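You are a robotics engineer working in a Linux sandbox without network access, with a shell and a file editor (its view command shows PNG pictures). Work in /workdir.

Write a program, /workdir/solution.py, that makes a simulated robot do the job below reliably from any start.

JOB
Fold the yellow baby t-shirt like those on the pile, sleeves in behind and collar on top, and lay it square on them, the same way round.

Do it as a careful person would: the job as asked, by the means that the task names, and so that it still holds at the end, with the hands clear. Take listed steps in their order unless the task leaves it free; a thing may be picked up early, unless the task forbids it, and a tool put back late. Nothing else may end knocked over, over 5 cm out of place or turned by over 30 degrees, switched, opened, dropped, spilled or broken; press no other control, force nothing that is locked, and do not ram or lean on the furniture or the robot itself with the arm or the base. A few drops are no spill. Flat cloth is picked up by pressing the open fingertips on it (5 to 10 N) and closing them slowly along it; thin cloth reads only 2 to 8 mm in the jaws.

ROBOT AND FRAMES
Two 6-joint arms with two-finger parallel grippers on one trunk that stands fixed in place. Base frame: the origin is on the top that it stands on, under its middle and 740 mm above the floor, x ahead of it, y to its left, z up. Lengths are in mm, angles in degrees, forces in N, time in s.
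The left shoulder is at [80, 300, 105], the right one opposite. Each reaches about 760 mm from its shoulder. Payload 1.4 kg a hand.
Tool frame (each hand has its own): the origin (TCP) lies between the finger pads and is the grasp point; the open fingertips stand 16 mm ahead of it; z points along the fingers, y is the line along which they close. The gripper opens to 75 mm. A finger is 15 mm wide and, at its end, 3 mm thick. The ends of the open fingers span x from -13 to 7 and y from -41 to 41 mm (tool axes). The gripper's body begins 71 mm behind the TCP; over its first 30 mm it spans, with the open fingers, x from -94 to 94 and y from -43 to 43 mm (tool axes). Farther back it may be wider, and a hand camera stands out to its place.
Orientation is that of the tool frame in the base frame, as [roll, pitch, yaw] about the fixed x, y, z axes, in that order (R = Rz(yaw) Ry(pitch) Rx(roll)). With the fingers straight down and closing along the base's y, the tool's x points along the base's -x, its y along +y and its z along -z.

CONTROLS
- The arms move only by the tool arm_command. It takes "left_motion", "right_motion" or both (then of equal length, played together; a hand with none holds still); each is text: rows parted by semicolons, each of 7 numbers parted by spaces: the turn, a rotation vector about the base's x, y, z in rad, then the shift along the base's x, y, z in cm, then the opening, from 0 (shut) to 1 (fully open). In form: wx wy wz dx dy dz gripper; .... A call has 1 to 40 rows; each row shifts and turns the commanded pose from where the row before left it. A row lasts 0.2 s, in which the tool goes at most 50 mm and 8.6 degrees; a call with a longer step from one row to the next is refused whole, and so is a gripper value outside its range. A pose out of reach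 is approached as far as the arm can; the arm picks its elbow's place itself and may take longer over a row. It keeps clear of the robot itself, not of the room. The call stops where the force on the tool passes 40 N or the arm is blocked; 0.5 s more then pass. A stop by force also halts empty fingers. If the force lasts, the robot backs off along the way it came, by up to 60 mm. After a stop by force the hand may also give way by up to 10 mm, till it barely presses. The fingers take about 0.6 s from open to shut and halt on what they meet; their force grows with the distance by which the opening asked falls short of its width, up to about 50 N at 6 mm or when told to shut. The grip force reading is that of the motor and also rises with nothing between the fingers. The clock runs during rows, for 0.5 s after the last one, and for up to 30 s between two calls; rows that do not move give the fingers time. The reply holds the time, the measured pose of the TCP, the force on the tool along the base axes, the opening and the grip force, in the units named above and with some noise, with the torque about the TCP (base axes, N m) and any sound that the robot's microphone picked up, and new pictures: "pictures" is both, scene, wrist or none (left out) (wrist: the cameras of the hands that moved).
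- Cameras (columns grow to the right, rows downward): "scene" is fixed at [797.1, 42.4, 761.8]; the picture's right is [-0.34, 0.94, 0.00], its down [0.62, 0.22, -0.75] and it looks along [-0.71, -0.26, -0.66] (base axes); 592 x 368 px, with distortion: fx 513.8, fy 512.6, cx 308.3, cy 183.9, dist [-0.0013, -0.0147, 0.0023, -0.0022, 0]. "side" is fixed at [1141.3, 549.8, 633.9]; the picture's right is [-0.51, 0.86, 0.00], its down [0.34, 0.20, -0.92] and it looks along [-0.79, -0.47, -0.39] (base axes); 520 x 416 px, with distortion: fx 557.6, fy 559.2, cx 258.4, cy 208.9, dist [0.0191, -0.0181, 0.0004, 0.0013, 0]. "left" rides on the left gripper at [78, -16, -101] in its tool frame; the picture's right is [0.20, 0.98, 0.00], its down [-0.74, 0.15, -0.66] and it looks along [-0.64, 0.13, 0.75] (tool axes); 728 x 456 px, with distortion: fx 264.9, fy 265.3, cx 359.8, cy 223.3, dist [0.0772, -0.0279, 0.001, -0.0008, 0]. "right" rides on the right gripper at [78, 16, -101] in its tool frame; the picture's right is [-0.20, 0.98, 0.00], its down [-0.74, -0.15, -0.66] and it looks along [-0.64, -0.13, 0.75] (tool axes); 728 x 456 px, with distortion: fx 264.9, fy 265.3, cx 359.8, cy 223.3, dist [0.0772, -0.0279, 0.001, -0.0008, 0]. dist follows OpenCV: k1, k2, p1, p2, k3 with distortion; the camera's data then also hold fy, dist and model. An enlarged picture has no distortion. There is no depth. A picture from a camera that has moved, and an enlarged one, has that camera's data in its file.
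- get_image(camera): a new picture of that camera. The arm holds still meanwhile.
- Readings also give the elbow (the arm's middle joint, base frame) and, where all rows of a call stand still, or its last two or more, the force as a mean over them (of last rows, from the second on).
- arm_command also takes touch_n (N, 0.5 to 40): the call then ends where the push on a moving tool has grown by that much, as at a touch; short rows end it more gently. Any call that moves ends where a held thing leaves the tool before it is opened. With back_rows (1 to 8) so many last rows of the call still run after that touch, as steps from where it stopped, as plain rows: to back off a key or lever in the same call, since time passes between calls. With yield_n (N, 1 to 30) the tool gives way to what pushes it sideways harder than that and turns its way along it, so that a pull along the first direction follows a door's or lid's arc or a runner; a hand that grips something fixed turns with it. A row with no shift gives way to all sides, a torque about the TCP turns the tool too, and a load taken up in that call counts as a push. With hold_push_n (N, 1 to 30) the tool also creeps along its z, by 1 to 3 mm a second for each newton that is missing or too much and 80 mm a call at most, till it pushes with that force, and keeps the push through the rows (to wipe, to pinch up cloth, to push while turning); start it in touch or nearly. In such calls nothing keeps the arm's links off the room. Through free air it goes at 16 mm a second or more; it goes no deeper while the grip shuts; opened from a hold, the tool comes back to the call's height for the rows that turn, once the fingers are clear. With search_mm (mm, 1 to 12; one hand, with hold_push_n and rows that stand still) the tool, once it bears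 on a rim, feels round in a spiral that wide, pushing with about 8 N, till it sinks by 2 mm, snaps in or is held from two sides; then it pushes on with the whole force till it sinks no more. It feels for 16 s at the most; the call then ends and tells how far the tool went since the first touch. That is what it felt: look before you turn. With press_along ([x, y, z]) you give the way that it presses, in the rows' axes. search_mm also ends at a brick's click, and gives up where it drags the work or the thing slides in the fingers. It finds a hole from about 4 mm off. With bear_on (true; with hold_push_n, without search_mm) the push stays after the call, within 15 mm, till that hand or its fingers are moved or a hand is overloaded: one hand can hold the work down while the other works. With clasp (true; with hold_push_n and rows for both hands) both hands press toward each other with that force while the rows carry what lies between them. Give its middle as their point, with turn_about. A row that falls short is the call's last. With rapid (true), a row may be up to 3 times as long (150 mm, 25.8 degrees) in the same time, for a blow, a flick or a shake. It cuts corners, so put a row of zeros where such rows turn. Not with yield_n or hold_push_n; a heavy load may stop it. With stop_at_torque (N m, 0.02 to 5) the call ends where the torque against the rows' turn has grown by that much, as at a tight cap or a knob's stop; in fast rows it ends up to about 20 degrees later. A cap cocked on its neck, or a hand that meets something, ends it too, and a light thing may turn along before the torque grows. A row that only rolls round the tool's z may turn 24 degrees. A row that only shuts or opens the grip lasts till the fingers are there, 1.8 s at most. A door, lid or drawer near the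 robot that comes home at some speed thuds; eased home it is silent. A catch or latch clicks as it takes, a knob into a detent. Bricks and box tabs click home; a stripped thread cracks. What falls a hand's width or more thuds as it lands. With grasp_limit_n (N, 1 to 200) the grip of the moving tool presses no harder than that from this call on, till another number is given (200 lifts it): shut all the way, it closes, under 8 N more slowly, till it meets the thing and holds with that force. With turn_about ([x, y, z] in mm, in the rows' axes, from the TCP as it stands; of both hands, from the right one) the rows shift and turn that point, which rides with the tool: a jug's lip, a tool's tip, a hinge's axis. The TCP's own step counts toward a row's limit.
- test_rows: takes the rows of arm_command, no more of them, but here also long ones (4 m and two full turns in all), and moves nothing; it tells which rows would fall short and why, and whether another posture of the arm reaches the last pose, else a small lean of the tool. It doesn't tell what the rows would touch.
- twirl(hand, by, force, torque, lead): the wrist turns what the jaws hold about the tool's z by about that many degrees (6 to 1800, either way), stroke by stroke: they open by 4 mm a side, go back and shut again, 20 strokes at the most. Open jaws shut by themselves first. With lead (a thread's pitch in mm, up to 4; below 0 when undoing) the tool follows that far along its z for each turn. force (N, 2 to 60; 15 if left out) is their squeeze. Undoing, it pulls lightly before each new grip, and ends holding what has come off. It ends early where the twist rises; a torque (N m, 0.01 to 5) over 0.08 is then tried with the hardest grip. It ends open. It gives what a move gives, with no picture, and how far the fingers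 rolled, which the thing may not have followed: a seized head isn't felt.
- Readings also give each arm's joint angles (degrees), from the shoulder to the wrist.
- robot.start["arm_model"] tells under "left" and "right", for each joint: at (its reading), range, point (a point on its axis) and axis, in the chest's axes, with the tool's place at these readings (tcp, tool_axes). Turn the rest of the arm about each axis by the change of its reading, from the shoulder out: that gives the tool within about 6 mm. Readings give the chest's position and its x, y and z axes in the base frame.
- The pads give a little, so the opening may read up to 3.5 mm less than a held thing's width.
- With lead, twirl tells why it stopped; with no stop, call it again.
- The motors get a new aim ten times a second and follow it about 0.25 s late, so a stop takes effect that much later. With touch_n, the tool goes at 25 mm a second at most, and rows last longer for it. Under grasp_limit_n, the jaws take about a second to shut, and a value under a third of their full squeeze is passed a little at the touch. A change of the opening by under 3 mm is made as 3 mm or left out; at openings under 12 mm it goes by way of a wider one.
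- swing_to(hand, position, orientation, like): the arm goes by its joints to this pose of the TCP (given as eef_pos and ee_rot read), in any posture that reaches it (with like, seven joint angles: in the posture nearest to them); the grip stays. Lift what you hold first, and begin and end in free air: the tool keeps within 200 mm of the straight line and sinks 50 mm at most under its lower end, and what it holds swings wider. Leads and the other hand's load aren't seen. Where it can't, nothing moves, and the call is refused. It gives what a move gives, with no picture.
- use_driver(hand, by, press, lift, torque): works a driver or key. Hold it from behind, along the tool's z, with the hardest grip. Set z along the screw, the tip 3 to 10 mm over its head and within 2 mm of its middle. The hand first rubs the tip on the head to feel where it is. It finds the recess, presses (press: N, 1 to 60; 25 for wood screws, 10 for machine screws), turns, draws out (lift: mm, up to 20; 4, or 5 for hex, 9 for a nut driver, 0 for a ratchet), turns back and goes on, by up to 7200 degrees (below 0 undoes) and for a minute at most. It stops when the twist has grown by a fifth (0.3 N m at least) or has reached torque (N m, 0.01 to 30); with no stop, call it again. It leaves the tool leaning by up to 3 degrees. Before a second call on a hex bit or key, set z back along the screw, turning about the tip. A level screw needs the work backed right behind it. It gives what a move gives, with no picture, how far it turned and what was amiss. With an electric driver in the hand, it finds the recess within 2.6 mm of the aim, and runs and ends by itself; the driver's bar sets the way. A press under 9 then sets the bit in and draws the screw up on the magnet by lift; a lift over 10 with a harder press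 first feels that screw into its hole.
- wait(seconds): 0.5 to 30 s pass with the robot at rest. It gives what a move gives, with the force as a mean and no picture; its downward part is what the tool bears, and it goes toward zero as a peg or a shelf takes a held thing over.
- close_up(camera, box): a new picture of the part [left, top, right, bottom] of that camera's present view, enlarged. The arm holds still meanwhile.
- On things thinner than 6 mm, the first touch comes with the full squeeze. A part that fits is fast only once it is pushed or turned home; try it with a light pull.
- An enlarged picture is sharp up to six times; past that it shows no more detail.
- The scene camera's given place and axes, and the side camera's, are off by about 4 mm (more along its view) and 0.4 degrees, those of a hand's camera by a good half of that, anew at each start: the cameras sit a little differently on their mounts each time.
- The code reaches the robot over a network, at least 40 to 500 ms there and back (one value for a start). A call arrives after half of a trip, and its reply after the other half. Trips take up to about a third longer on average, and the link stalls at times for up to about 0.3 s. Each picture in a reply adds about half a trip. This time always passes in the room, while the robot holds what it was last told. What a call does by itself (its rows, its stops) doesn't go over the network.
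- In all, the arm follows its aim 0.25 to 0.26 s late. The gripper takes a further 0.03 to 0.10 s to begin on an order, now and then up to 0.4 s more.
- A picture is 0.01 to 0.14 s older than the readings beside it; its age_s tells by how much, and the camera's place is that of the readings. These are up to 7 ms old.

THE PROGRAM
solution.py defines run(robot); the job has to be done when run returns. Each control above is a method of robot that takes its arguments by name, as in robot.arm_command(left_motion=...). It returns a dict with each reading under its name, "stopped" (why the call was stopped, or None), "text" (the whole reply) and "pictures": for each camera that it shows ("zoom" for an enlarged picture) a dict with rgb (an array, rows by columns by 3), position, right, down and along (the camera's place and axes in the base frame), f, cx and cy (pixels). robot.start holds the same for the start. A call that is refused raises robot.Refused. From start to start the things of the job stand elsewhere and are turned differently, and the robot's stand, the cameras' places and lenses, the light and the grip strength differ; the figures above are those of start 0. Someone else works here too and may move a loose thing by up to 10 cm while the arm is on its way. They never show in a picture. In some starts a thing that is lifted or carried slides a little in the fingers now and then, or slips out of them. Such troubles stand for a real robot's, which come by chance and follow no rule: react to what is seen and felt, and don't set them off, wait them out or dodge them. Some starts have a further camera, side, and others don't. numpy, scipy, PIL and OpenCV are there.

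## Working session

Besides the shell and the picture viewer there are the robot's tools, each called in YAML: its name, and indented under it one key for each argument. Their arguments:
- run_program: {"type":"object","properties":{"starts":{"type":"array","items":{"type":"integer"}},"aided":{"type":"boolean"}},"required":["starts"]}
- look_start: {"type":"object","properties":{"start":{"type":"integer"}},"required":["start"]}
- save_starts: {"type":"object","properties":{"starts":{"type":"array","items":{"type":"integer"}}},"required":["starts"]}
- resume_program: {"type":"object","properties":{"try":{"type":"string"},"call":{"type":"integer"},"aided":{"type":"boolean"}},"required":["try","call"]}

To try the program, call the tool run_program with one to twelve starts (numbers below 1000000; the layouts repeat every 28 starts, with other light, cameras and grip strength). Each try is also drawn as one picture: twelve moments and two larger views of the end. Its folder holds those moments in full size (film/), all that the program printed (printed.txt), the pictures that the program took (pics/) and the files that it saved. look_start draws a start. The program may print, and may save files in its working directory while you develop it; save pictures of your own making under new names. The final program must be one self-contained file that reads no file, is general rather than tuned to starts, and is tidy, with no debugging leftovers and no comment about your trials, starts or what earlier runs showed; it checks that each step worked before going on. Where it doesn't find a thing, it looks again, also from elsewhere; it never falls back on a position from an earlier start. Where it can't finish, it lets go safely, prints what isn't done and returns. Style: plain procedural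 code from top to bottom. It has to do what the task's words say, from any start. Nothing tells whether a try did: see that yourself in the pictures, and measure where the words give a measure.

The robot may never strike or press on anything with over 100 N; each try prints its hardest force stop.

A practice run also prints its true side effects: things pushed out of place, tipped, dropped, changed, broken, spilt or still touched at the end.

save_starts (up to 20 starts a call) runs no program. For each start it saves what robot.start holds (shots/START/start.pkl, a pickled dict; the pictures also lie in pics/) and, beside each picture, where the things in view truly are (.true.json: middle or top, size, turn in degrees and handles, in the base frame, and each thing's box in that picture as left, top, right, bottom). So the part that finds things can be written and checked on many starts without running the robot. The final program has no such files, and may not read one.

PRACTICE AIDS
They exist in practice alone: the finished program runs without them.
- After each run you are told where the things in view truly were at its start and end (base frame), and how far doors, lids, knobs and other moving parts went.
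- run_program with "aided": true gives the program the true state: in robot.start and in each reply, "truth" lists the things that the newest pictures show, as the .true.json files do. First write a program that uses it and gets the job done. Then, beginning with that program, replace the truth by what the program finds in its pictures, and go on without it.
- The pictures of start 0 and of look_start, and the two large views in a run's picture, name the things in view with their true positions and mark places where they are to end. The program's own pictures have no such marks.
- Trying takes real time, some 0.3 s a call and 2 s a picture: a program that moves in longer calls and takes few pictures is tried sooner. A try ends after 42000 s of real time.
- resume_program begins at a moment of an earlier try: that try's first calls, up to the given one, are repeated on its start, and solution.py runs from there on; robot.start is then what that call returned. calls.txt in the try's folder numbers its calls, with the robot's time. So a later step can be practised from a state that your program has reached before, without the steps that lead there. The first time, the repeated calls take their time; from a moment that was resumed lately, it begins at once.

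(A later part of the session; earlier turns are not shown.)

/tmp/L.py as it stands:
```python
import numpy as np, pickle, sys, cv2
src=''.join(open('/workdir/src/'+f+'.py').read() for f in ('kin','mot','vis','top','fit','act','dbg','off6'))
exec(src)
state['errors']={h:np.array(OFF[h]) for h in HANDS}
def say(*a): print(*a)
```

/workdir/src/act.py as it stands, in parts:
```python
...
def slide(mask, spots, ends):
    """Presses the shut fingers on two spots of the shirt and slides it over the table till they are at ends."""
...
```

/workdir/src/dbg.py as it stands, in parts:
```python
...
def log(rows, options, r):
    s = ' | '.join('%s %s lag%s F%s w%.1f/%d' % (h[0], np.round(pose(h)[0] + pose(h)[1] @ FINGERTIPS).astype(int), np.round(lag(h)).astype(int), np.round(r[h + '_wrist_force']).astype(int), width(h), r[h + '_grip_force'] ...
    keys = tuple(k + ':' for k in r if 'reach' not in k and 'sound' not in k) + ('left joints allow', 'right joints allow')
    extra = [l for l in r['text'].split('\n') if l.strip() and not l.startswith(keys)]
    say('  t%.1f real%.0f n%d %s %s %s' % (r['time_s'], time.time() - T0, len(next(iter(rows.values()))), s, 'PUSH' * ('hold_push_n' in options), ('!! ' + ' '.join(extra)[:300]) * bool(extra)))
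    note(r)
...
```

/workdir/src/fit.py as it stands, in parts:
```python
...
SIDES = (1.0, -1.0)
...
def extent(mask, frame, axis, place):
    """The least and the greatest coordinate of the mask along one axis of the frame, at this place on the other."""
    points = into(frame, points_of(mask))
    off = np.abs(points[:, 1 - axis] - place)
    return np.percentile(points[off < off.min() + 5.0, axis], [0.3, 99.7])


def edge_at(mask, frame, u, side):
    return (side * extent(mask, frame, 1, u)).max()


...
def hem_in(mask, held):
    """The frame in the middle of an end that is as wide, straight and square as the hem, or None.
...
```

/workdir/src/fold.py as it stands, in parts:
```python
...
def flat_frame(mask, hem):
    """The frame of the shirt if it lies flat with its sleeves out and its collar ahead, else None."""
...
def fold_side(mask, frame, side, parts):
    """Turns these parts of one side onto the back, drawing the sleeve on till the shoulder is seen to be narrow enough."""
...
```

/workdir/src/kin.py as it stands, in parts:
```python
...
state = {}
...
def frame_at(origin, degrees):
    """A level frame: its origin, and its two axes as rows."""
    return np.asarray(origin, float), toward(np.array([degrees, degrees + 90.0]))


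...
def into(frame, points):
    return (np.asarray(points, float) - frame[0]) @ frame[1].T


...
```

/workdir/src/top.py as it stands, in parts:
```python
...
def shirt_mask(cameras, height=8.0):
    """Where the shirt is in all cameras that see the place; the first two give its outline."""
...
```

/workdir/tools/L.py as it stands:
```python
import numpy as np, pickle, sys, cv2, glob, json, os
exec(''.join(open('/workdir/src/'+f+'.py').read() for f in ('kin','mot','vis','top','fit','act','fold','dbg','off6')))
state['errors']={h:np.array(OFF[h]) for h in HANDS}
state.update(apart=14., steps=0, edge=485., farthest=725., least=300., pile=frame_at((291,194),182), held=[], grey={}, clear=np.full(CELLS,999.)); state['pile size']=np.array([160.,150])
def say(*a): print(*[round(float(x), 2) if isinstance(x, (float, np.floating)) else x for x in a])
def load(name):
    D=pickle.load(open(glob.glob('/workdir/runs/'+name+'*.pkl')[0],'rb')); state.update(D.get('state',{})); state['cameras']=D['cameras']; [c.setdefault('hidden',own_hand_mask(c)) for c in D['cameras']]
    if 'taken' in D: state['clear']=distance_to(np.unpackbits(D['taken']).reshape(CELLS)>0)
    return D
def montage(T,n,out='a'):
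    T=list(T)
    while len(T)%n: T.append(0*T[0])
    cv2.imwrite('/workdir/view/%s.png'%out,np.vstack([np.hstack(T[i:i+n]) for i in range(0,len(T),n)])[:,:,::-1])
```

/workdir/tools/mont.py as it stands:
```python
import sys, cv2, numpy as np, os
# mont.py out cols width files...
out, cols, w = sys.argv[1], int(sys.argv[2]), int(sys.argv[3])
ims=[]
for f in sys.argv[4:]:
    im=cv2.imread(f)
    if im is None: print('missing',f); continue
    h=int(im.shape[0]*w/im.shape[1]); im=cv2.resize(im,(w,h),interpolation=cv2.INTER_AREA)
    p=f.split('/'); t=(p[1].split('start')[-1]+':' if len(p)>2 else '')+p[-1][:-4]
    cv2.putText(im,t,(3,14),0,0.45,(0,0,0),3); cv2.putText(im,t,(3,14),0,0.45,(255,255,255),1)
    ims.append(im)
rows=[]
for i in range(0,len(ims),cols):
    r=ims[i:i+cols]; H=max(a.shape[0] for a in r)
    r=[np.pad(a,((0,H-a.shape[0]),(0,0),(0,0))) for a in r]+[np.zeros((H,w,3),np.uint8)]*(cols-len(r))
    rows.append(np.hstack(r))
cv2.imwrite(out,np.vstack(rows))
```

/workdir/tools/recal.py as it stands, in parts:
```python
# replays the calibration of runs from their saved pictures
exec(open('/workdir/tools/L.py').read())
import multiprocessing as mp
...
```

View /workdir/view/a.png

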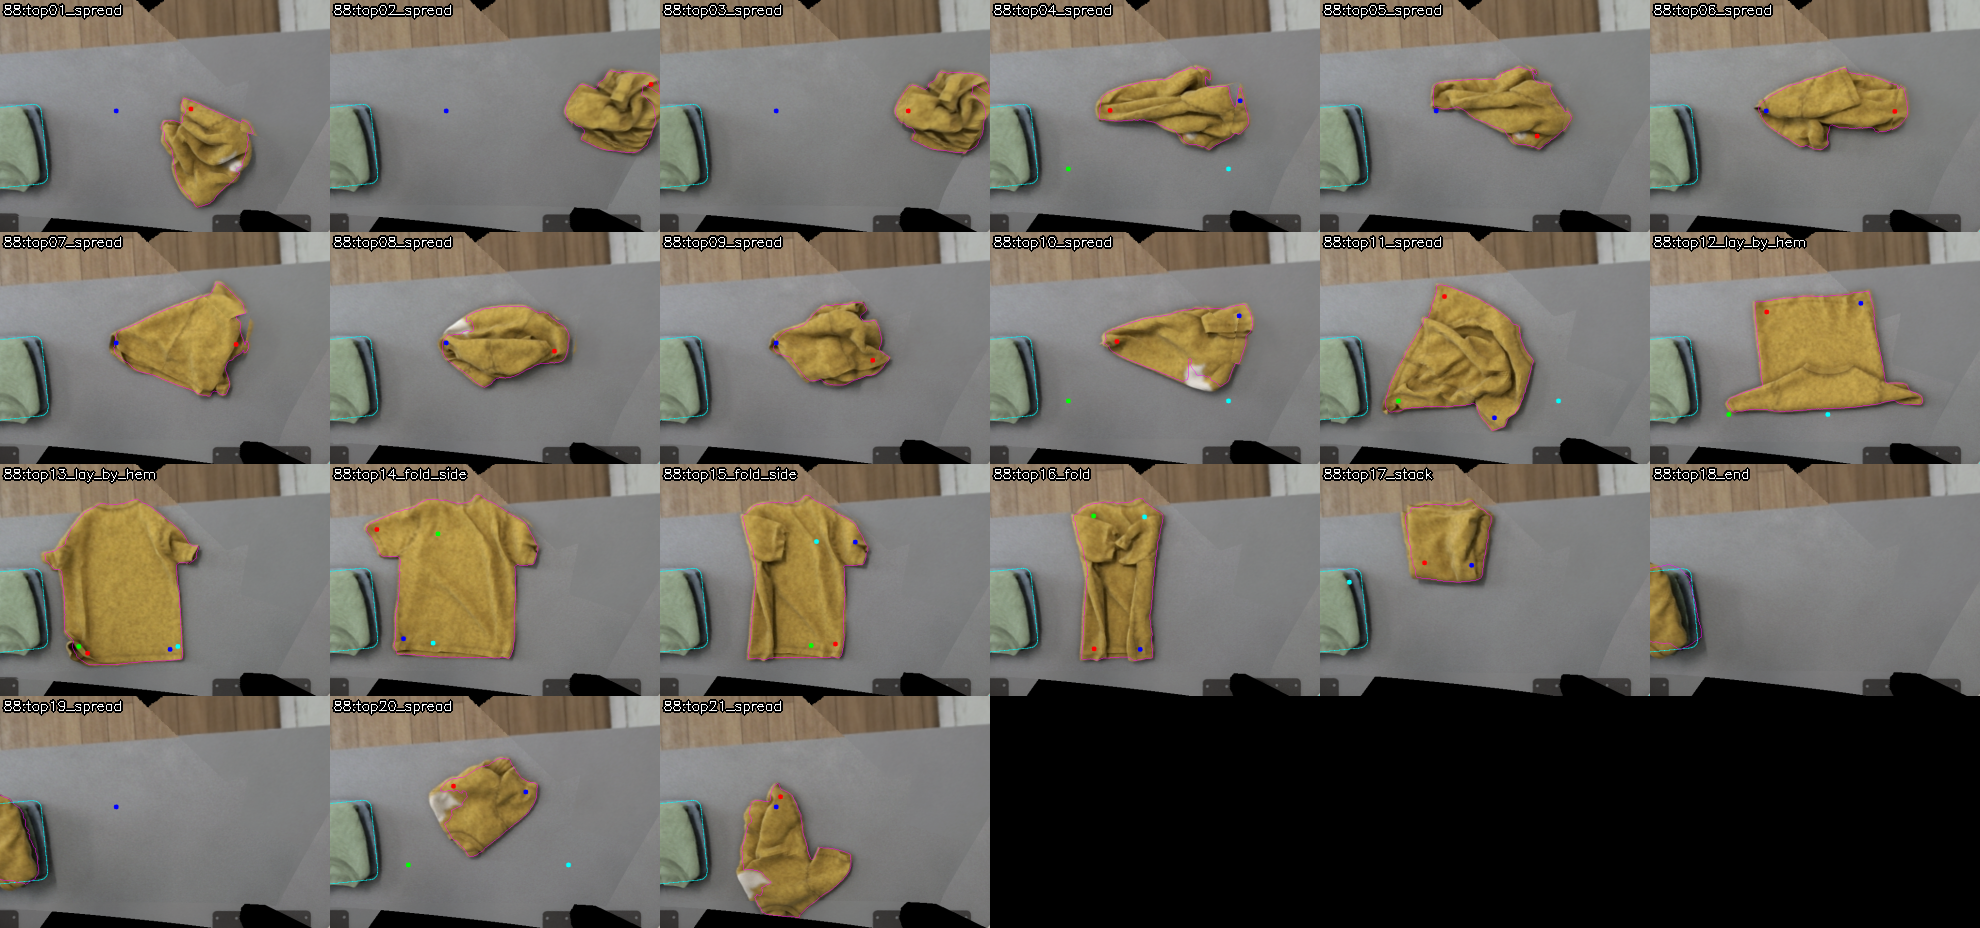

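```bash
cd /workdir; N=6 K=1.35 python3 tools/rv.py '068*'; for d in runs/068*; do echo $d; grep -v '^  t' $d/log.txt | grep 'flat?\|held \[\|edges\|SLIDE\|SIDE\|PACKET\|MOVED' | awk '/flat\?/{last=$0; sub(/.*sleeves/,"sl",last); next} {if(last){printf "%s;",last; last=""}; printf "%s;",$0}' | sed 's/\.\([] ,]\)/\1/g; s/  */ /g; s/\[ /[/g; s/ \[[01], [01], [01], [01]\]//g'"; s/[(]'\(.\)[a-z]*', '\(.\)[a-z]*'[)]/\1\2/g"; echo; done | grep -v -A1 'start84\|start88\|start91\|start96' | cut -c1-1500
```

```text
11
runs/068_start101
sl [165 177];SIDE 1.0 [rb, ls]; held [60 85 95 91]; held [57 80 90 89]; edges [162 -128] 1.1 [71 70 69 65 63 60 59] [125 124 124 124 130 178 163];SLIDE [164 -20] [55 50 235 41]; edges [173 -42] 4.0 [74 73 71 67 63 61 58] [124 124 124 124 167 198 164];SLIDE [164 -20] [55 53 235 42]; edges [175 -40] 3.6 [73 73 71 66 63 62 58] [125 124 124 124 166 197 164];SIDE -1.0 [lb, rs]; held [87 90 89 90]; held [73 78 79 80]; edges [169 -57] 6.5 [73 72 71 66 63 62 56] [72 72 72 73 73 78 87];PACKET [334 -46] 4.17 [160 148] 160.11 0.95;
runs/068_start105
sl [160 176];SIDE 1.0 [rb, ls]; held [65 85 90 46]; edges [169 -87] 2.7 [75 74 72 70 67 67 67] [124 126 127 127 167 167 153];SLIDE [170 -20] [55 54 235 47]; edges [173 -17] -5.0 [77 76 75 72 68 70 71] [124 126 126 127 167 182 157];SIDE -1.0 [lb, rs]; held [69 75 76 86]; edges [169 -21] -3.6 [77 77 75 72 68 68 64] [77 74 70 73 74 80 82];PACKET [345 -35] -6.34 [164 149] 164.32 0.97;
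runs/068_start107
sl [160 157];SIDE 1.0 [rb, ls]; held [65 72 78 80]; edges [176 -95] 1.3 [67 68 68 67 69 70 72] [118 121 121 124 124 156 149];SLIDE [170 -20] [55 48 235 51]; edges [180 -45] 5.1 [70 70 70 69 69 71 70] [119 121 122 124 161 182 169];SLIDE [170 -20] [25 50 25 -99]; edges [174 -32] 2.5 [67 66 66 65 65 67 68] [119 121 121 123 162 182 169];SIDE -1.0 [lb, rs]; held [90 93 92 92]; held [81 82 82 80]; edges [170 -40] 3.2 [67 66 66 65 64 65 65] [80 82 84 85 82 81 83];PACKET [337 -41] 2.81 [158 151] 158.43 0.96;PACKET [399 -74] 170.55 [163 159] 148.43 0.91;
runs/068_start110
sl [151 161];SIDE 1.0 [rb, ls]; held [64 75 78 49]; edges [171 -131] 6.6 [69 70 68 67 67 69 72] [122 123 125 126 143 157 149];SLIDE [170 -20] [55 49 235 49]; edges [174 -17] -5.7 [69 70 69 67 68 73 76] [122 123 125 126 168 185 160];SIDE -1.0 [lb, rs]; held [68 70 74 82]; edges [168 -20] -4.8 [69 69 69 67 69 72 72] [76 71 70 70 71 73 71];PACKET [334 -40] -1.63 [165 150] 164.58 0.94;
runs/068_start111
sl [201 170];SIDE 1.0 [rb, ls]; held [70 70 71 90]; edges [150 -38] 8.0 [74 75 76 74 72 69 76] [123 124 125 127 165 167 157];SLIDE [158 -20] [250 49 250 -137]; edges [157 -31] 3.8 [74 75 74 72 69 66 69] [124 124 125 126 169 166 157];SIDE -1.0 [lb, rs]; held [72 87 94 84]; held [70 85 91 81]; edges [158 -43] 6.2 [75 75 75 71 68 63 59] [74 74 76 74 74 76 79];PACKET [326 -33] 6.44 [172 143] 171.78 0.9;PACKET [348 277] -167.54 [169 165] 161.78 0.85;
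runs/068_start84
MOVED;MOVED;MOVED;
runs/068_start88
sl [191 164];SIDE 1.0 [rb, ls]; held [74 78 83 92]; held [71 74 80 89]; edges [139 -15] -2.3 [70 68 66 63 66 80 93] [121 122 120 121 153 162 138];SIDE -1.0 [lb, rs]; held [71 73 80 39]; edges [137 -20] -1.0 [70 68 67 64 64 78 90] [75 73 70 73 78 82 90];PACKET [297 -24] -0.54 [163 172] 163.47 0.87;PACKET [329 214] 171.19 [164 185] 153.47 0.83;
runs/068_start91
sl [175 185];SLIDE [170 -135] [55 -100 235 -137]; edges [169 -137] 2.3 [122 128 126 124 156 193 140] [119 120 122 123 131 170 173];SIDE 1.0 [rb, ls]; held [75 88 97 105]; held [63 69 77 86]; edges [164 -139] 2.9 [75 78 77 75 71 67 77] [119 120 122 123 128 170 178];SLIDE [170 -20] [55 57 235 48]; edges [171 -25] -3.9 [78 81 80 79 76 80 89] [119 120 121 123 137 174 142];SIDE -1.0 [lb, rs]; held [80 85 91 92]; held [76 79 85 87]; edges [165 -36] -1.9 [78 81 80 79 76 77 84] [73 74 76 76 75 79 83];PACKET [335 -44] 0.24 [160 167] 160.32 0.93;PACKET [398 -77] 167.48 [171 171] 155.49 0.9;
runs/068_start94
sl [159 194];SIDE 1.0 [rb, ls]; held [68 74 77 78]; edges [129 -49] 5.2 [67 68 69 69 69 70 70] [125 126 125 124 163 189 181];SLIDE [120 -20] [55 48 235 50]; edges [127 -26] 0.6 [71 72 71 69 68 68 68] [125 126 126 124 163 187 170];SIDE -1.0 [lb, rs]; held [78 85 91 97]; held [73 78 84 91]; edges [122 -38] 3.1 [73 72 71 70 67 65 63] [73 71 72 73 74 76 86];PACKET [297 -35] 2.0 [150 150] 150.17 0.92;PACKET [309 217] 179.86 [152 160] 140.17 0.92;
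runs/068_start95
sl [175 169];SIDE 1.0 [rb, ls]; held [67 71 79 73]; edges [163 -33] 6.0 [73 74 73 72 70 69 69] [125 126 125 128 131 160 155];SIDE -1.0 [lb, rs]; held [69 83 104 109]; held [63 63 88 90]; edges [160 -40] 7.6 [73 74 73 72 69 65 66] [76 74 74 73 70 70 70];PACKET [329 -21] 9.46 [161 150] 161.2 0.96;
runs/068_start96
sl [153 175];SLIDE [120 -90] [25 106 25 -106]; edges [122 -94] -4.0 [125 125 127 128 140 163 163] [127 125 125 124 127 166 177];SIDE 1.0 [rb, ls]; held [74 75 89 78]; edges [120 -99] -2.6 [76 76 80 81 80 79 78] [127 125 124 124 132 168 177];SLIDE [120 -20] [55 56 235 60]; edges [126 -38] 2.9 [78 80 82 83 82 81 79] [127 126 125 124 141 187 176];SLIDE [120 -20] [55 60 235 62]; edges [127 -37] 3.8 [77 79 82 84 82 81 78] [126 125 125 124 144 188 175];SIDE -1.0 [lb, rs]; held [55 74 77 77]; edges [124 -45] 5.4 [77 80 82 83 81 77 73] [71 68 64 57 56 79 89];PACKET [292 -26] 1.86 [154 161] 153.71 0.86;PACKET [324 146] 179.75 [159 169] 143.71 0.87;PACKET [313 150] -177.35 [175 169] 159.49 0.86;
runs/068_start98
MOVED;sl [198 151];SLIDE [170 -80] [55 -104 235 -127]; edges [178 -77] -1.2 [124 127 128 131 181 209 153] [120 123 123 122 150 149 127];SIDE 1.0 [rb, ls]; held [61 66 79 88]; edges [170 -79] 0.6 [71 71 68 64 62 64 74] [122 124 123 123 147 153 135];SLIDE [170 -20] [55 51 235 42]; edges [180 -46] 6.0 [75 73 72 66 61 63 70] [121 123 123 122 165 179 139];SLIDE [170 -20] [25 55 25 -100]; edges [175 -31] 2.5 [71 70 70 64 60 62 72] [121 123 123 122 163 187 150];SIDE -1.0 [lb, rs]; held [82 86 89 89]; held [76 80 82 83]; edges [174 -33] 2.6 [70 70 70 64 59 60 68] [81 83 84 84 83 88 92];PACKET [342 -39] 0.9 [158 170] 158.08 0.95;PACKET [393 -84] 161.47 [147 176] 148.08 0.9;PACKET [139 -517] 4.09 [138 162] 138.08 0.93;MOVED;sl [156 155];SIDE 1.0 [rb, ls]; held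 [64 86 90 85]; held [61 80 84 79];
```

View /workdir/view/a.png

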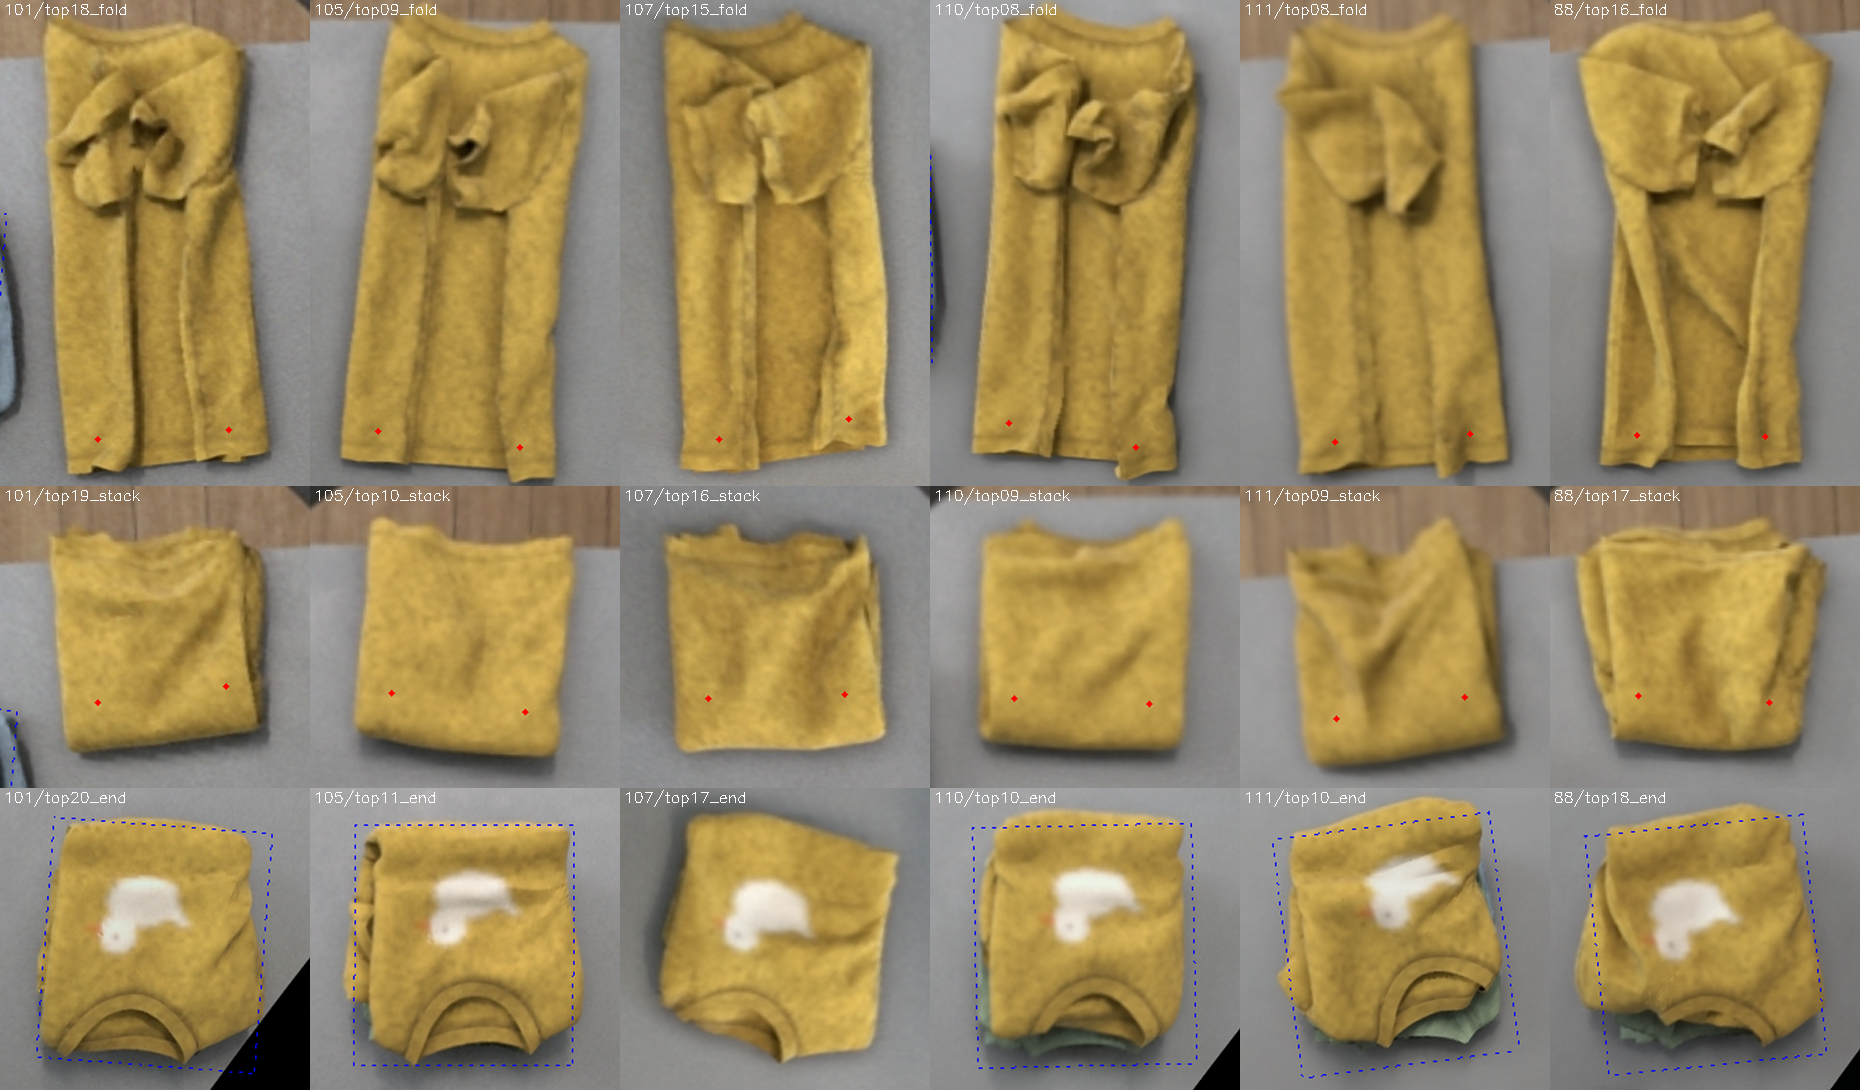

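View /workdir/view/b.png

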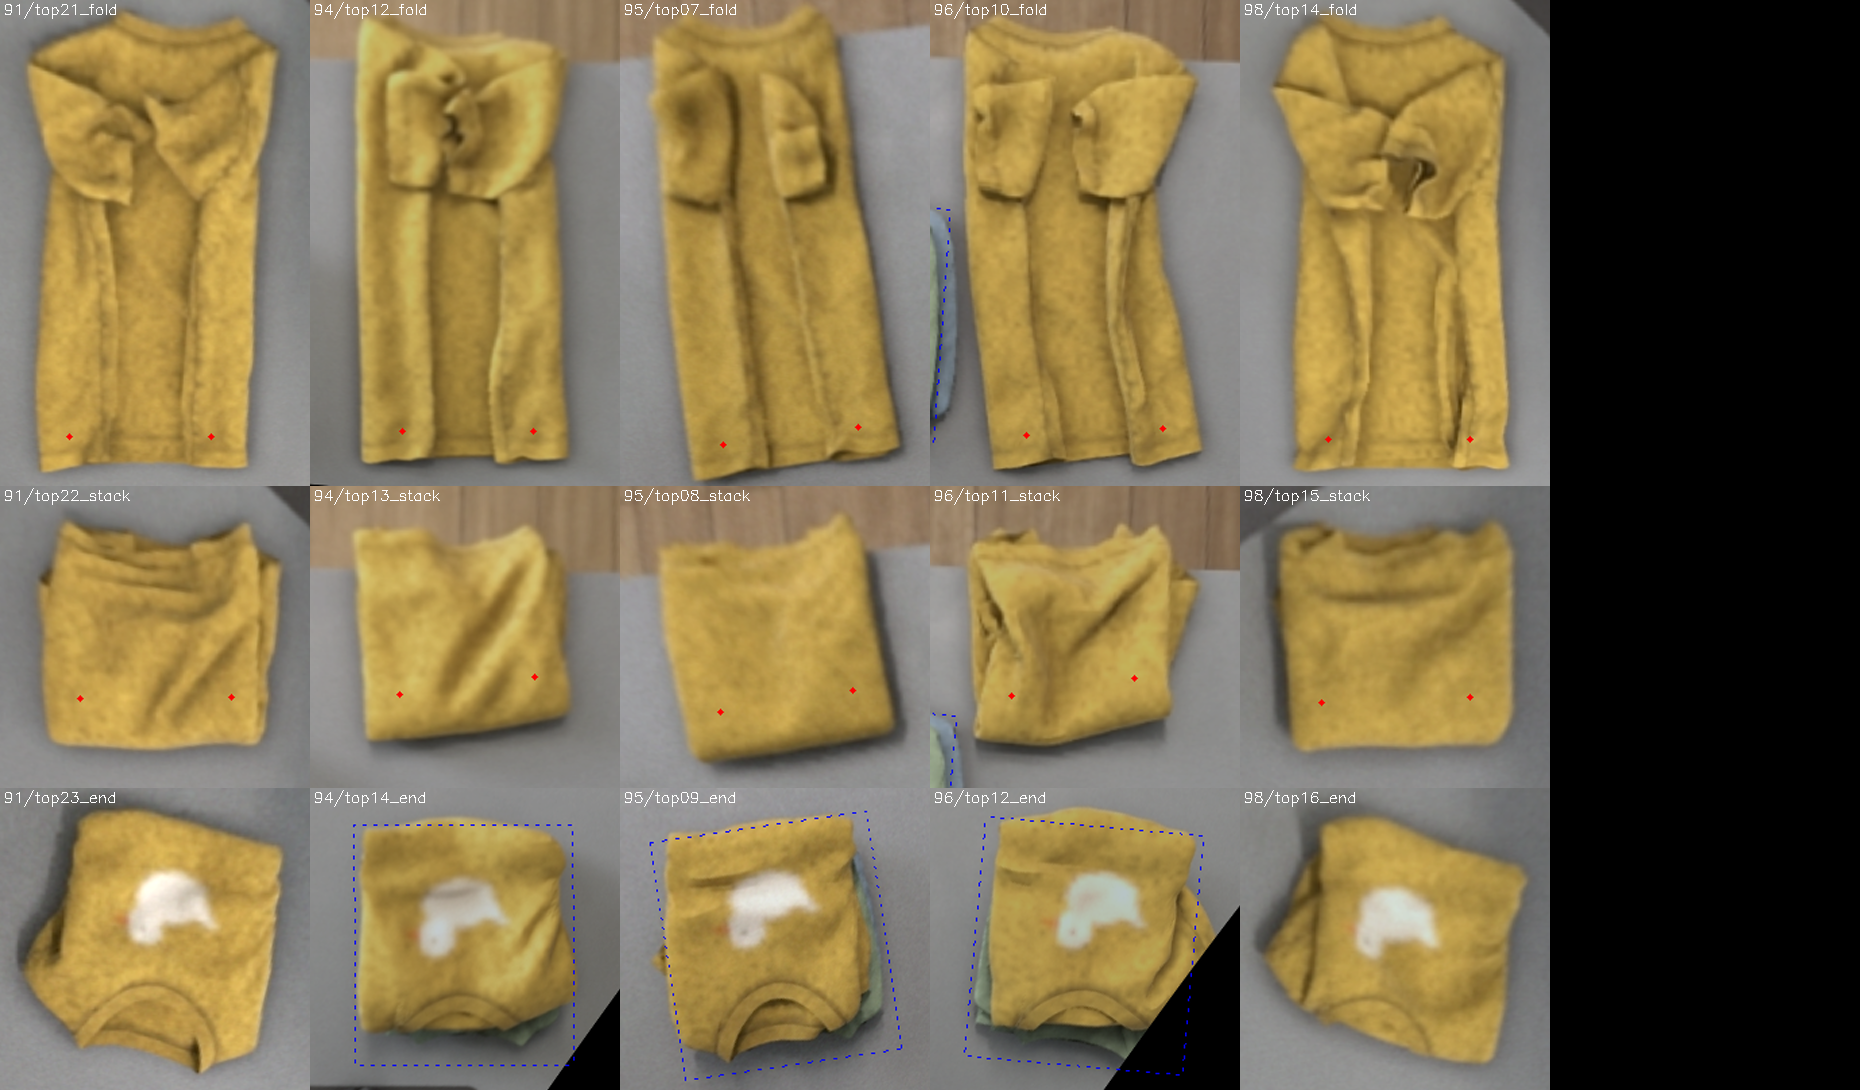

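```bash
cd /workdir; cat /tmp/recal.txt | cut -c1-110 | awk '{print $1,$2,$3,$4,$5,$6,$7,$8}' | tr '\n' ';'; echo; cat > tools/nk2.py <<'EOF'
# per step: neck's offset in the frame; edges at chest rows measured from the true middle line (hem middle to neck)
exec(open('/workdir/tools/L.py').read())
import re, multiprocessing as mp
def job(d):
    out=[d.split('start')[1]]; fr=None; on=False
    for l in open(d+'/log.txt'):
        m=re.match(r'  (flat\?|edges) \[ *(-?\d+)\. +(-?\d+)\.\] (-?[\d.]+)',l)
        if m: fr=frame_at((float(m[2]),float(m[3])),float(m[4]))
        m=re.match(r'KEPT (top\d+_(fold_side|slide|fold)) ',l)
        if m:
            D=load(d[14:]+'/'+m[1]); t=state['truth']; mask=shirt_mask(D['cameras'],9.)
            n=into(fr,t['neck'][:2]); e=[[edge_at(mask,fr,u,s)-s*n[1]*u/315 for u in (20,150,240,280)] for s in SIDES]
            out.append('%s n%+d L%s R%s'%(m[2][-4:],round(n[1]),np.array(e[0]),np.array(e[1]) if m[2]=='fold' else ''))
            if m[2]=='fold': break
    return re.sub(r' +',' ',' | '.join(out).replace('.',''))
for o in mp.Pool(2).map(job,sorted(sum((glob.glob('/workdir/runs/'+a) for a in sys.argv[1:]),[]))): print(o)
EOF
python3 tools/nk2.py '068*' '066*'
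```

```text
57 | side n-3 L[123 128 157 169] R | lide n-4 L[80 74 69 67] R | side n-3 L[85 77 71 68] R | fold n-12 L[86 81 76 72] R[75 60 60 62]
60 | side n+8 L[122 123 177 151] R | side n+10 L[72 69 65 64] R | fold n-4 L[72 76 71 68] R[75 71 71 74]
61
63 | side n-5 L[124 127 170 157] R | lide n-6 L[73 80 82 84] R | side n+4 L[76 81 83 87] R | fold n-6 L[78 87 90 91] R[70 67 76 81]
65 | side n+4 L[120 118 165 126] R | lide n+6 L[75 63 77 85] R | side n+11 L[81 64 89 89] R | fold n-2 L[81 69 90 97] R[69 81 85 88]
66 | lide n+15 L[123 119 146 129] R | side n+16 L[121 122 152 131] R | lide n+16 L[70 63 54 50] R | side n+14 L[74 66 57 52] R | fold n+7 L[75 71 62 56] R[68 75 80 82]
67 | side n-6 L[120 128 201 151] R | side n-2 L[125 119 174 115] R | side n-1 L[77 71 63 71] R | fold n-21 L[78 82 75 83] R[66 57 70 69]
68 | lide n+6 L[125 123 179 165] R | side n+3 L[125 125 184 168] R | lide n+3 L[82 70 60 71] R | side n+7 L[85 73 63 74] R | fold n-9 L[85 80 72 80] R[61 67 72 78]
75 | side n+4 L[124 124 157 159] R | lide n+9 L[76 67 65 65] R | side n+12 L[77 69 67 66] R | fold n+8 L[78 72 69 68] R[65 70 79 81]
79
80 | side n+4 L[122 122 142 130] R | side n+1 L[75 68 65 64] R | fold n-1 L[75 69 66 65] R[73 70 66 65]
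83 | side n+8 L[120 123 145 125] R | side n+8 L[73 69 62 60] R | fold n-12 L[74 79 72 69] R[68 61 68 73]
101 | side n+8 L[124 124 151 136] R | lide n+8 L[70 61 55 53] R | lide n+7 L[73 63 56 52] R | side n+7 L[72 62 56 52] R | fold n+1 L[73 66 61 55] R[72 74 79 89]
105 | side n+8 L[124 123 152 145] R | lide n+3 L[75 68 64 64] R | side n+7 L[76 68 64 64] R | fold n-4 L[78 74 71 68] R[77 71 77 78]
107 | side n+23 L[121 113 130 128] R | lide n+27 L[66 55 50 48] R | lide n+23 L[69 59 53 49] R | side n+22 L[65 54 50 48] R | fold n+18 L[66 57 52 50] R[81 93 94 99]
110 | side n-3 L[122 127 146 149] R | lide n+2 L[69 66 68 71] R | side n+8 L[69 64 68 70] R | fold n-2 L[69 68 73 74] R[76 70 71 69]
111 | side n+3 L[125 125 195 157] R | lide n-1 L[73 74 70 76] R | side n-3 L[74 74 69 72] R | fold n-16 L[75 79 75 73] R[73 67 64 65]
84
88 | side n-4 L[124 119 182 168] R | side n+1 L[71 63 80 92] R | fold n-5 L[70 66 82 95] R[74 71 78 85]
91 | lide n-18 L[119 124 187 144] R | side n-10 L[122 129 200 147] R | lide n-12 L[76 81 77 88] R | side n-10 L[79 84 88 98] R | fold n-13 L[79 85 87 95] R[73 70 69 71]
94 | side n+13 L[124 118 137 145] R | lide n+14 L[66 63 59 57] R | side n+13 L[70 62 58 57] R | fold n+0 L[73 70 65 63] R[73 73 76 86]
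95 | side n-3 L[124 127 166 173] R | side n+0 L[73 72 68 69] R | fold n-8 L[73 76 71 73] R[76 70 64 63]
96 | lide n+15 L[125 116 137 134] R | side n+11 L[124 123 155 153] R | lide n+14 L[75 74 68 66] R | lide n+16 L[76 75 68 64] R | side n+14 L[76 77 69 65] R | fold n+3 L[76 81 74 70] R[72 59 82 93]
98 | lide n+12 L[119 119 188 133] R | side n+14 L[123 124 198 139] R | lide n+9 L[71 60 56 66] R | lide n+6 L[75 64 59 65] R | side n+8 L[71 59 56 64] R | fold n-1 L[70 65 61 69] R[81 83 87 91]
```

```bash
cd /workdir; cat /tmp/recal.txt | cut -c1-110 | awk '{print $1,$2,$3,$4,$5,$6,$7,$8}' | tr '\n' ';'; echo; cat > tools/nk3.py <<'EOF'
exec(open('/workdir/tools/L.py').read())
import re, multiprocessing as mp
say=lambda *a:None
def job(d):
    F=sorted(glob.glob(d+'/top*fold_side.pkl')+glob.glob(d+'/top*slide.pkl'))
    if not F: return
    D=load(F[0][14:-4]); t=state['truth']; mask=shirt_mask(D['cameras'],8.); hem=hem_in(mask,state['held'])
    if not hem: return
    fr=flat_frame(mask,hem)
    if not fr: return
    rows=np.array([30,70,110,150.]); sl,st=np.polyfit(rows,[extent(mask,fr,1,u).mean() for u in rows],1)
    vs=np.arange(-110,111,4.); prof=np.array([extent(mask,fr,0,v)[1] for v in vs])
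    return d.split('start')[1],into(fr,t['neck'][:2])[1],st+315*sl,prof,state['edge']-fr[0][0]
R=[r for r in mp.Pool(2).map(job,sorted(sum((glob.glob('/workdir/runs/'+a) for a in sys.argv[1:]),[]))) if r]
pickle.dump(R,open('/tmp/nk.pkl','wb'))
EOF
python3 tools/nk3.py '068*' '066*' '061*'; cat > /tmp/f.py <<'EOF'
import pickle,numpy as np,cv2
R=pickle.load(open('/tmp/nk.pkl','rb')); vs=np.arange(-110,111,4.)
im=np.full((1000,1500,3),255,np.uint8); E=[]
for k,(n,t,s,p,e) in enumerate(R):
    w=np.arange(-72,73,4.); T=np.interp(np.abs(w),(0,25,46,103),(315,317,325,295))
    sh=min(np.arange(-30,31),key=lambda s:np.polyfit(w,np.interp(w+s,vs,p)-T,1,full=True)[1][0])
    sh2=min(np.arange(-30,31),key=lambda s:np.polyfit(w,np.interp(w+s,vs,p)-T,2,full=True)[1][0])
    E.append((t,s,sh,sh2)); print(n,round(t),round(s),sh,sh2,round(e),end=' | ')
    x0,y0=250+500*(k%3),90*(k//3)+10
    cv2.polylines(im,[np.c_[x0-2*vs,y0+(340-p)*1.5].astype(np.int32)],False,(0,0,0)); cv2.circle(im,(int(x0-2*t),y0+40),3,(0,0,255),-1); cv2.circle(im,(int(x0-2*sh),y0+48),3,(255,0,0),-1); cv2.putText(im,n,(x0-240,y0+15),0,.5,(0,0,0))
E=np.array(E); print(); print(E[:,0].std(),(E[:,1:]-E[:,:1]).mean(0),(E[:,1:]-E[:,:1]).std(0)); cv2.imwrite('/workdir/view/a.png',im)
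EOF
python3 /tmp/f.py
```

```text
28 -18 -10 -24 -24 313 | 29 -8 3 16 15 318 | 33 -1 -1 -12 -15 305 | 37 4 1 10 10 311 | 39 0 -3 -4 -7 322 | 42 -6 -1 -11 -11 403 | 46 -3 4 -1 -1 314 | 47 -10 -5 21 0 398 | 50 8 3 9 9 323 | 54 1 3 0 0 353 | 57 -4 1 -5 -7 320 | 60 9 3 8 8 316 | 63 -6 2 30 30 398 | 65 6 -1 8 8 308 | 66 15 3 7 -20 280 | 67 -8 -3 -11 -11 308 | 68 4 0 22 -27 280 | 75 5 4 3 3 400 | 80 2 -3 1 1 332 | 83 6 4 0 -1 313 | 101 6 5 4 4 310 | 105 5 -2 1 1 329 | 107 25 -1 25 25 396 | 110 -1 1 0 0 353 | 111 0 1 -6 -7 312 | 88 -2 -2 9 11 311 | 91 -19 -8 -23 -21 401 | 94 13 3 11 3 287 | 95 -1 1 -4 -4 312 | 96 14 -2 16 7 281 | 98 10 1 8 8 408 | 
9.15688546671684 [-1.41586851  1.96089182 -1.94233399] [ 7.89434376 10.86295317 12.51431208]
```

```bash
cd /workdir; ps aux | grep recal | head -3; cat /tmp/recal.txt | tail -3 | cut -c1-200
```

```text
(no output)
```

View /workdir/view/a.png

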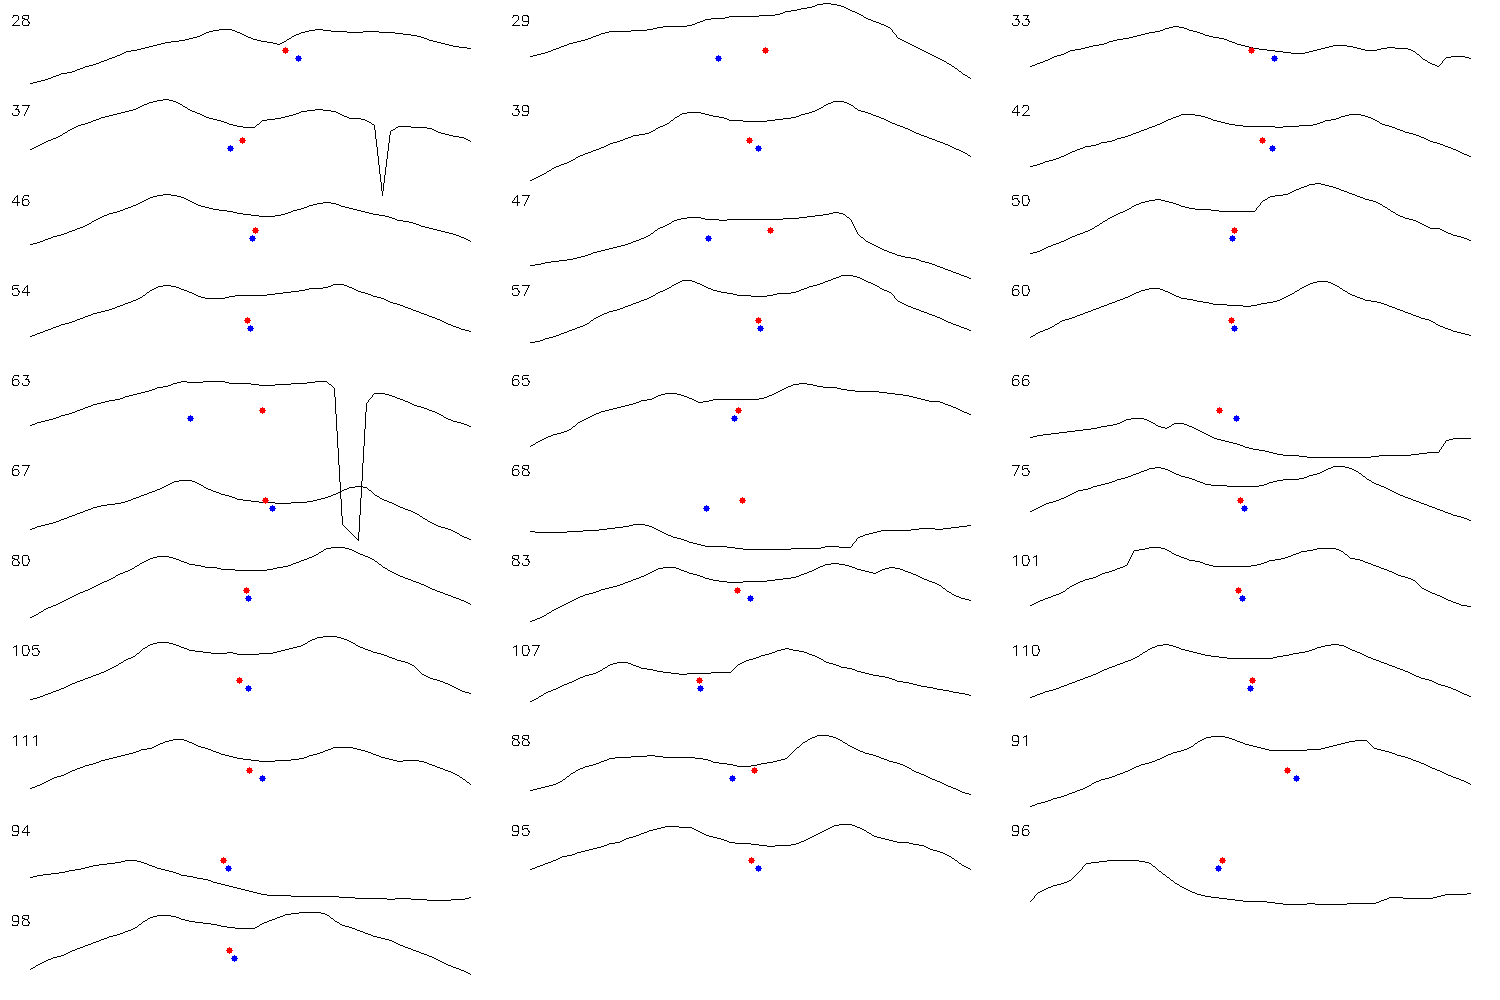

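```bash
cd /workdir; cat > /tmp/f.py <<'EOF'
import pickle,numpy as np,cv2
from scipy import ndimage
np.set_printoptions(precision=1,suppress=True,linewidth=200)
R=pickle.load(open('/tmp/nk.pkl','rb')); vs=np.arange(-110,111,4.)
for W in (64,72,80):
  for k,c in ((2,10),(3,10),(4,20),(6,20),(6,50)):
    E=[]
    for n,t,s,p,e in R:
        p=ndimage.median_filter(p,5,mode='nearest') if 0 else p
        w=np.arange(-W,W+1,4.); T=np.interp(np.abs(w),(0,22,43,103),(315,317,325,297)); S=np.arange(-28,29.)
        rss=np.polyfit(w,(np.interp(w+S[:,None],vs,p)-T).T,1,full=True)[1]
        wt=(1e-3+(1+rss/c/4)**-k)*np.exp(-(S-s)**2/2/10**2)
        E.append(np.average(S,weights=wt)-t)
    E=np.array(E); print(W,k,c,E.mean().round(1),E.std().round(1),E.round().astype(int) if W==72 else '')
EOF
python3 /tmp/f.py
```

```text
64 2 10 -1.3 6.2 
64 3 10 -1.7 6.4 
64 4 20 -1.6 6.3 
64 6 20 -2.0 6.9 
64 6 50 -1.4 6.1 
72 2 10 -1.1 6.0 [  5  16  -4   2  -4  -3   3   7   0   0   1  -3   8  -2 -11  -1   0  -2  -1  -5   0  -5 -12   2  -5   4   7  -8  -2 -13  -6]
72 3 10 -1.7 6.5 [  6  13  -2  -2  -3  -4   3   6  -1   0   2  -3   8  -2 -12  -1  -3  -2  -1  -5   0  -5 -17   2  -5   1  10 -10  -1 -15  -8]
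72 4 20 -1.6 6.3 [  6  13  -2  -2  -3  -4   3   6   0  -1   1  -3   8  -1 -12  -2  -3  -2  -1  -5   0  -4 -15   2  -5   1  10 -10  -2 -15  -8]
72 6 20 -1.8 7.1 [  9  10   0  -3  -3  -4   3   6  -3   0   5  -4   8  -4 -12   0  -3  -2  -2  -4  -1  -5 -22   2  -4   0  12 -11   1 -15 -10]
72 6 50 -1.5 6.1 [  4  14  -3  -1  -4  -4   3   6   0  -1   0  -2   8   0 -12  -2  -3  -2  -1  -5   0  -4 -10   2  -5   2  10  -9  -2 -15  -8]
80 2 10 -1.3 6.1 
80 3 10 -1.6 6.6 
80 4 20 -1.6 6.4 
80 6 20 -1.7 7.2 
80 6 50 -1.5 6.1 
```

```bash
cd /workdir; cat > /tmp/f.py <<'EOF'
import pickle,numpy as np,cv2
from scipy import ndimage
np.set_printoptions(precision=1,suppress=True,linewidth=200)
R=pickle.load(open('/tmp/nk.pkl','rb')); vs=np.arange(-110,111,4.)
for d in (12,16,22,30):
  for lam in (0.0,0.003,0.008):
    E=[]
    for n,t,s,p,e in R:
        p=ndimage.grey_closing(p,7,mode='nearest'); S=np.arange(-28,29.)
        f=lambda o:np.interp(S+o,vs,p)
        sc=sum(2*f(o)-f(o-d)-f(o+d) for o in (-42,42))*16/d-lam*S**2
        E.append(S[sc.argmax()]-t)
    E=np.array(E); print(d,lam,E.mean().round(1),E.std().round(1),E.round().astype(int) if d==22 else '')
EOF
python3 /tmp/f.py; cat /tmp/recal.txt | cut -c1-110 | awk '{print $1,$2,$3,$4,$5,$6,$7,$8}' | tr '\n' ';'
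```

```text
12 0.0 -0.5 5.2 
12 0.003 -0.5 5.2 
12 0.008 -0.5 5.2 
16 0.0 0.0 5.2 
16 0.003 -0.1 5.3 
16 0.008 -1.1 6.5 
22 0.0 0.3 5.9 [-10  12  -3  -2  -8  -4   5   6   0  -1  -6  -1  10   6   1  -4  10  -5  -2  -6  -2  -1  -1   1  -4  10   3   1  -3  12  -2]
22 0.003 -0.3 5.5 [-10  12  -3  -2  -8  -4   5   6   0  -1  -6  -3  10   6  -3  -4  10  -5  -2  -6  -2  -1  -1   1  -4  10   3   1  -3  -2  -2]
22 0.008 -1.0 6.7 [ -7  12  -3  -2  -8  -4   5   6   0  -1  -6  -3  10   6 -23  -4  10  -5  -2  -6  -2  -1  -1   1  -4  10   3  -1  -3  -6  -2]
30 0.0 0.5 6.0 
30 0.003 0.3 5.0 
30 0.008 -0.7 5.9 
```

```bash
cd /workdir; python3 tools/mont.py view/a.png 4 480 $(for s in 94 95 101 105 110 111 107 98; do ls runs/068_start$s/pics/*zoom*.png | tail -1; done); for s in 94 95 101 105 110 111 107 98; do grep 'KEPT.*_end' runs/068_start$s/log.txt | cut -d' ' -f2,9-; done
```

```text
top14_end [[[180, 162, 42], [172, 254, 55], [184, 266, 62], [196, 232, 46]], [158, 224, 45], 89]
top16_end [[[154, 167, 47], [172, 263, 52], [176, 264, 53], [203, 237, 45]], [137, 222, 42], 79]
top09_end [[[199, 208, 51], [185, 323, 50], [221, 351, 54], [264, 219, 53]], [167, 257, 46], 87]
top20_end [[[216, 88, 50], [230, 217, 54], [271, 226, 56], [235, 137, 57]], [191, 170, 42], 78]
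top11_end [[[259, 142, 45], [261, 276, 53], [326, 285, 65], [287, 220, 45]], [230, 201, 42], 83]
top10_end [[[277, 115, 47], [297, 209, 49], [329, 223, 67], [335, 174, 46]], [265, 158, 42], 84]
top10_end [[[226, 209, 43], [214, 307, 42], [214, 284, 46], [291, 224, 61]], [199, 224, 45], 93]
top12_end [[[204, 217, 44], [185, 326, 43], [205, 285, 47], [276, 231, 52]], [188, 223, 45], 82]
top17_end [[[261, -113, 7], [281, -13, 2], [306, 7, 28], [280, -46, 16]], [247, -23, 2], 46]
top19_end [[[179, -465, 39], [175, -585, 25], [139, -589, 52], [153, -527, 49]], [184, -542, 21], 78]
top16_end [[[252, -128, 10], [296, 12, 5], [303, -40, 6], [316, -59, 5]], [267, -42, 2], 49]
top18_end [[[258, -435, 30], [268, -556, 19], [229, -514, 53], [204, -510, 45]], [283, -510, 7], 85]
```

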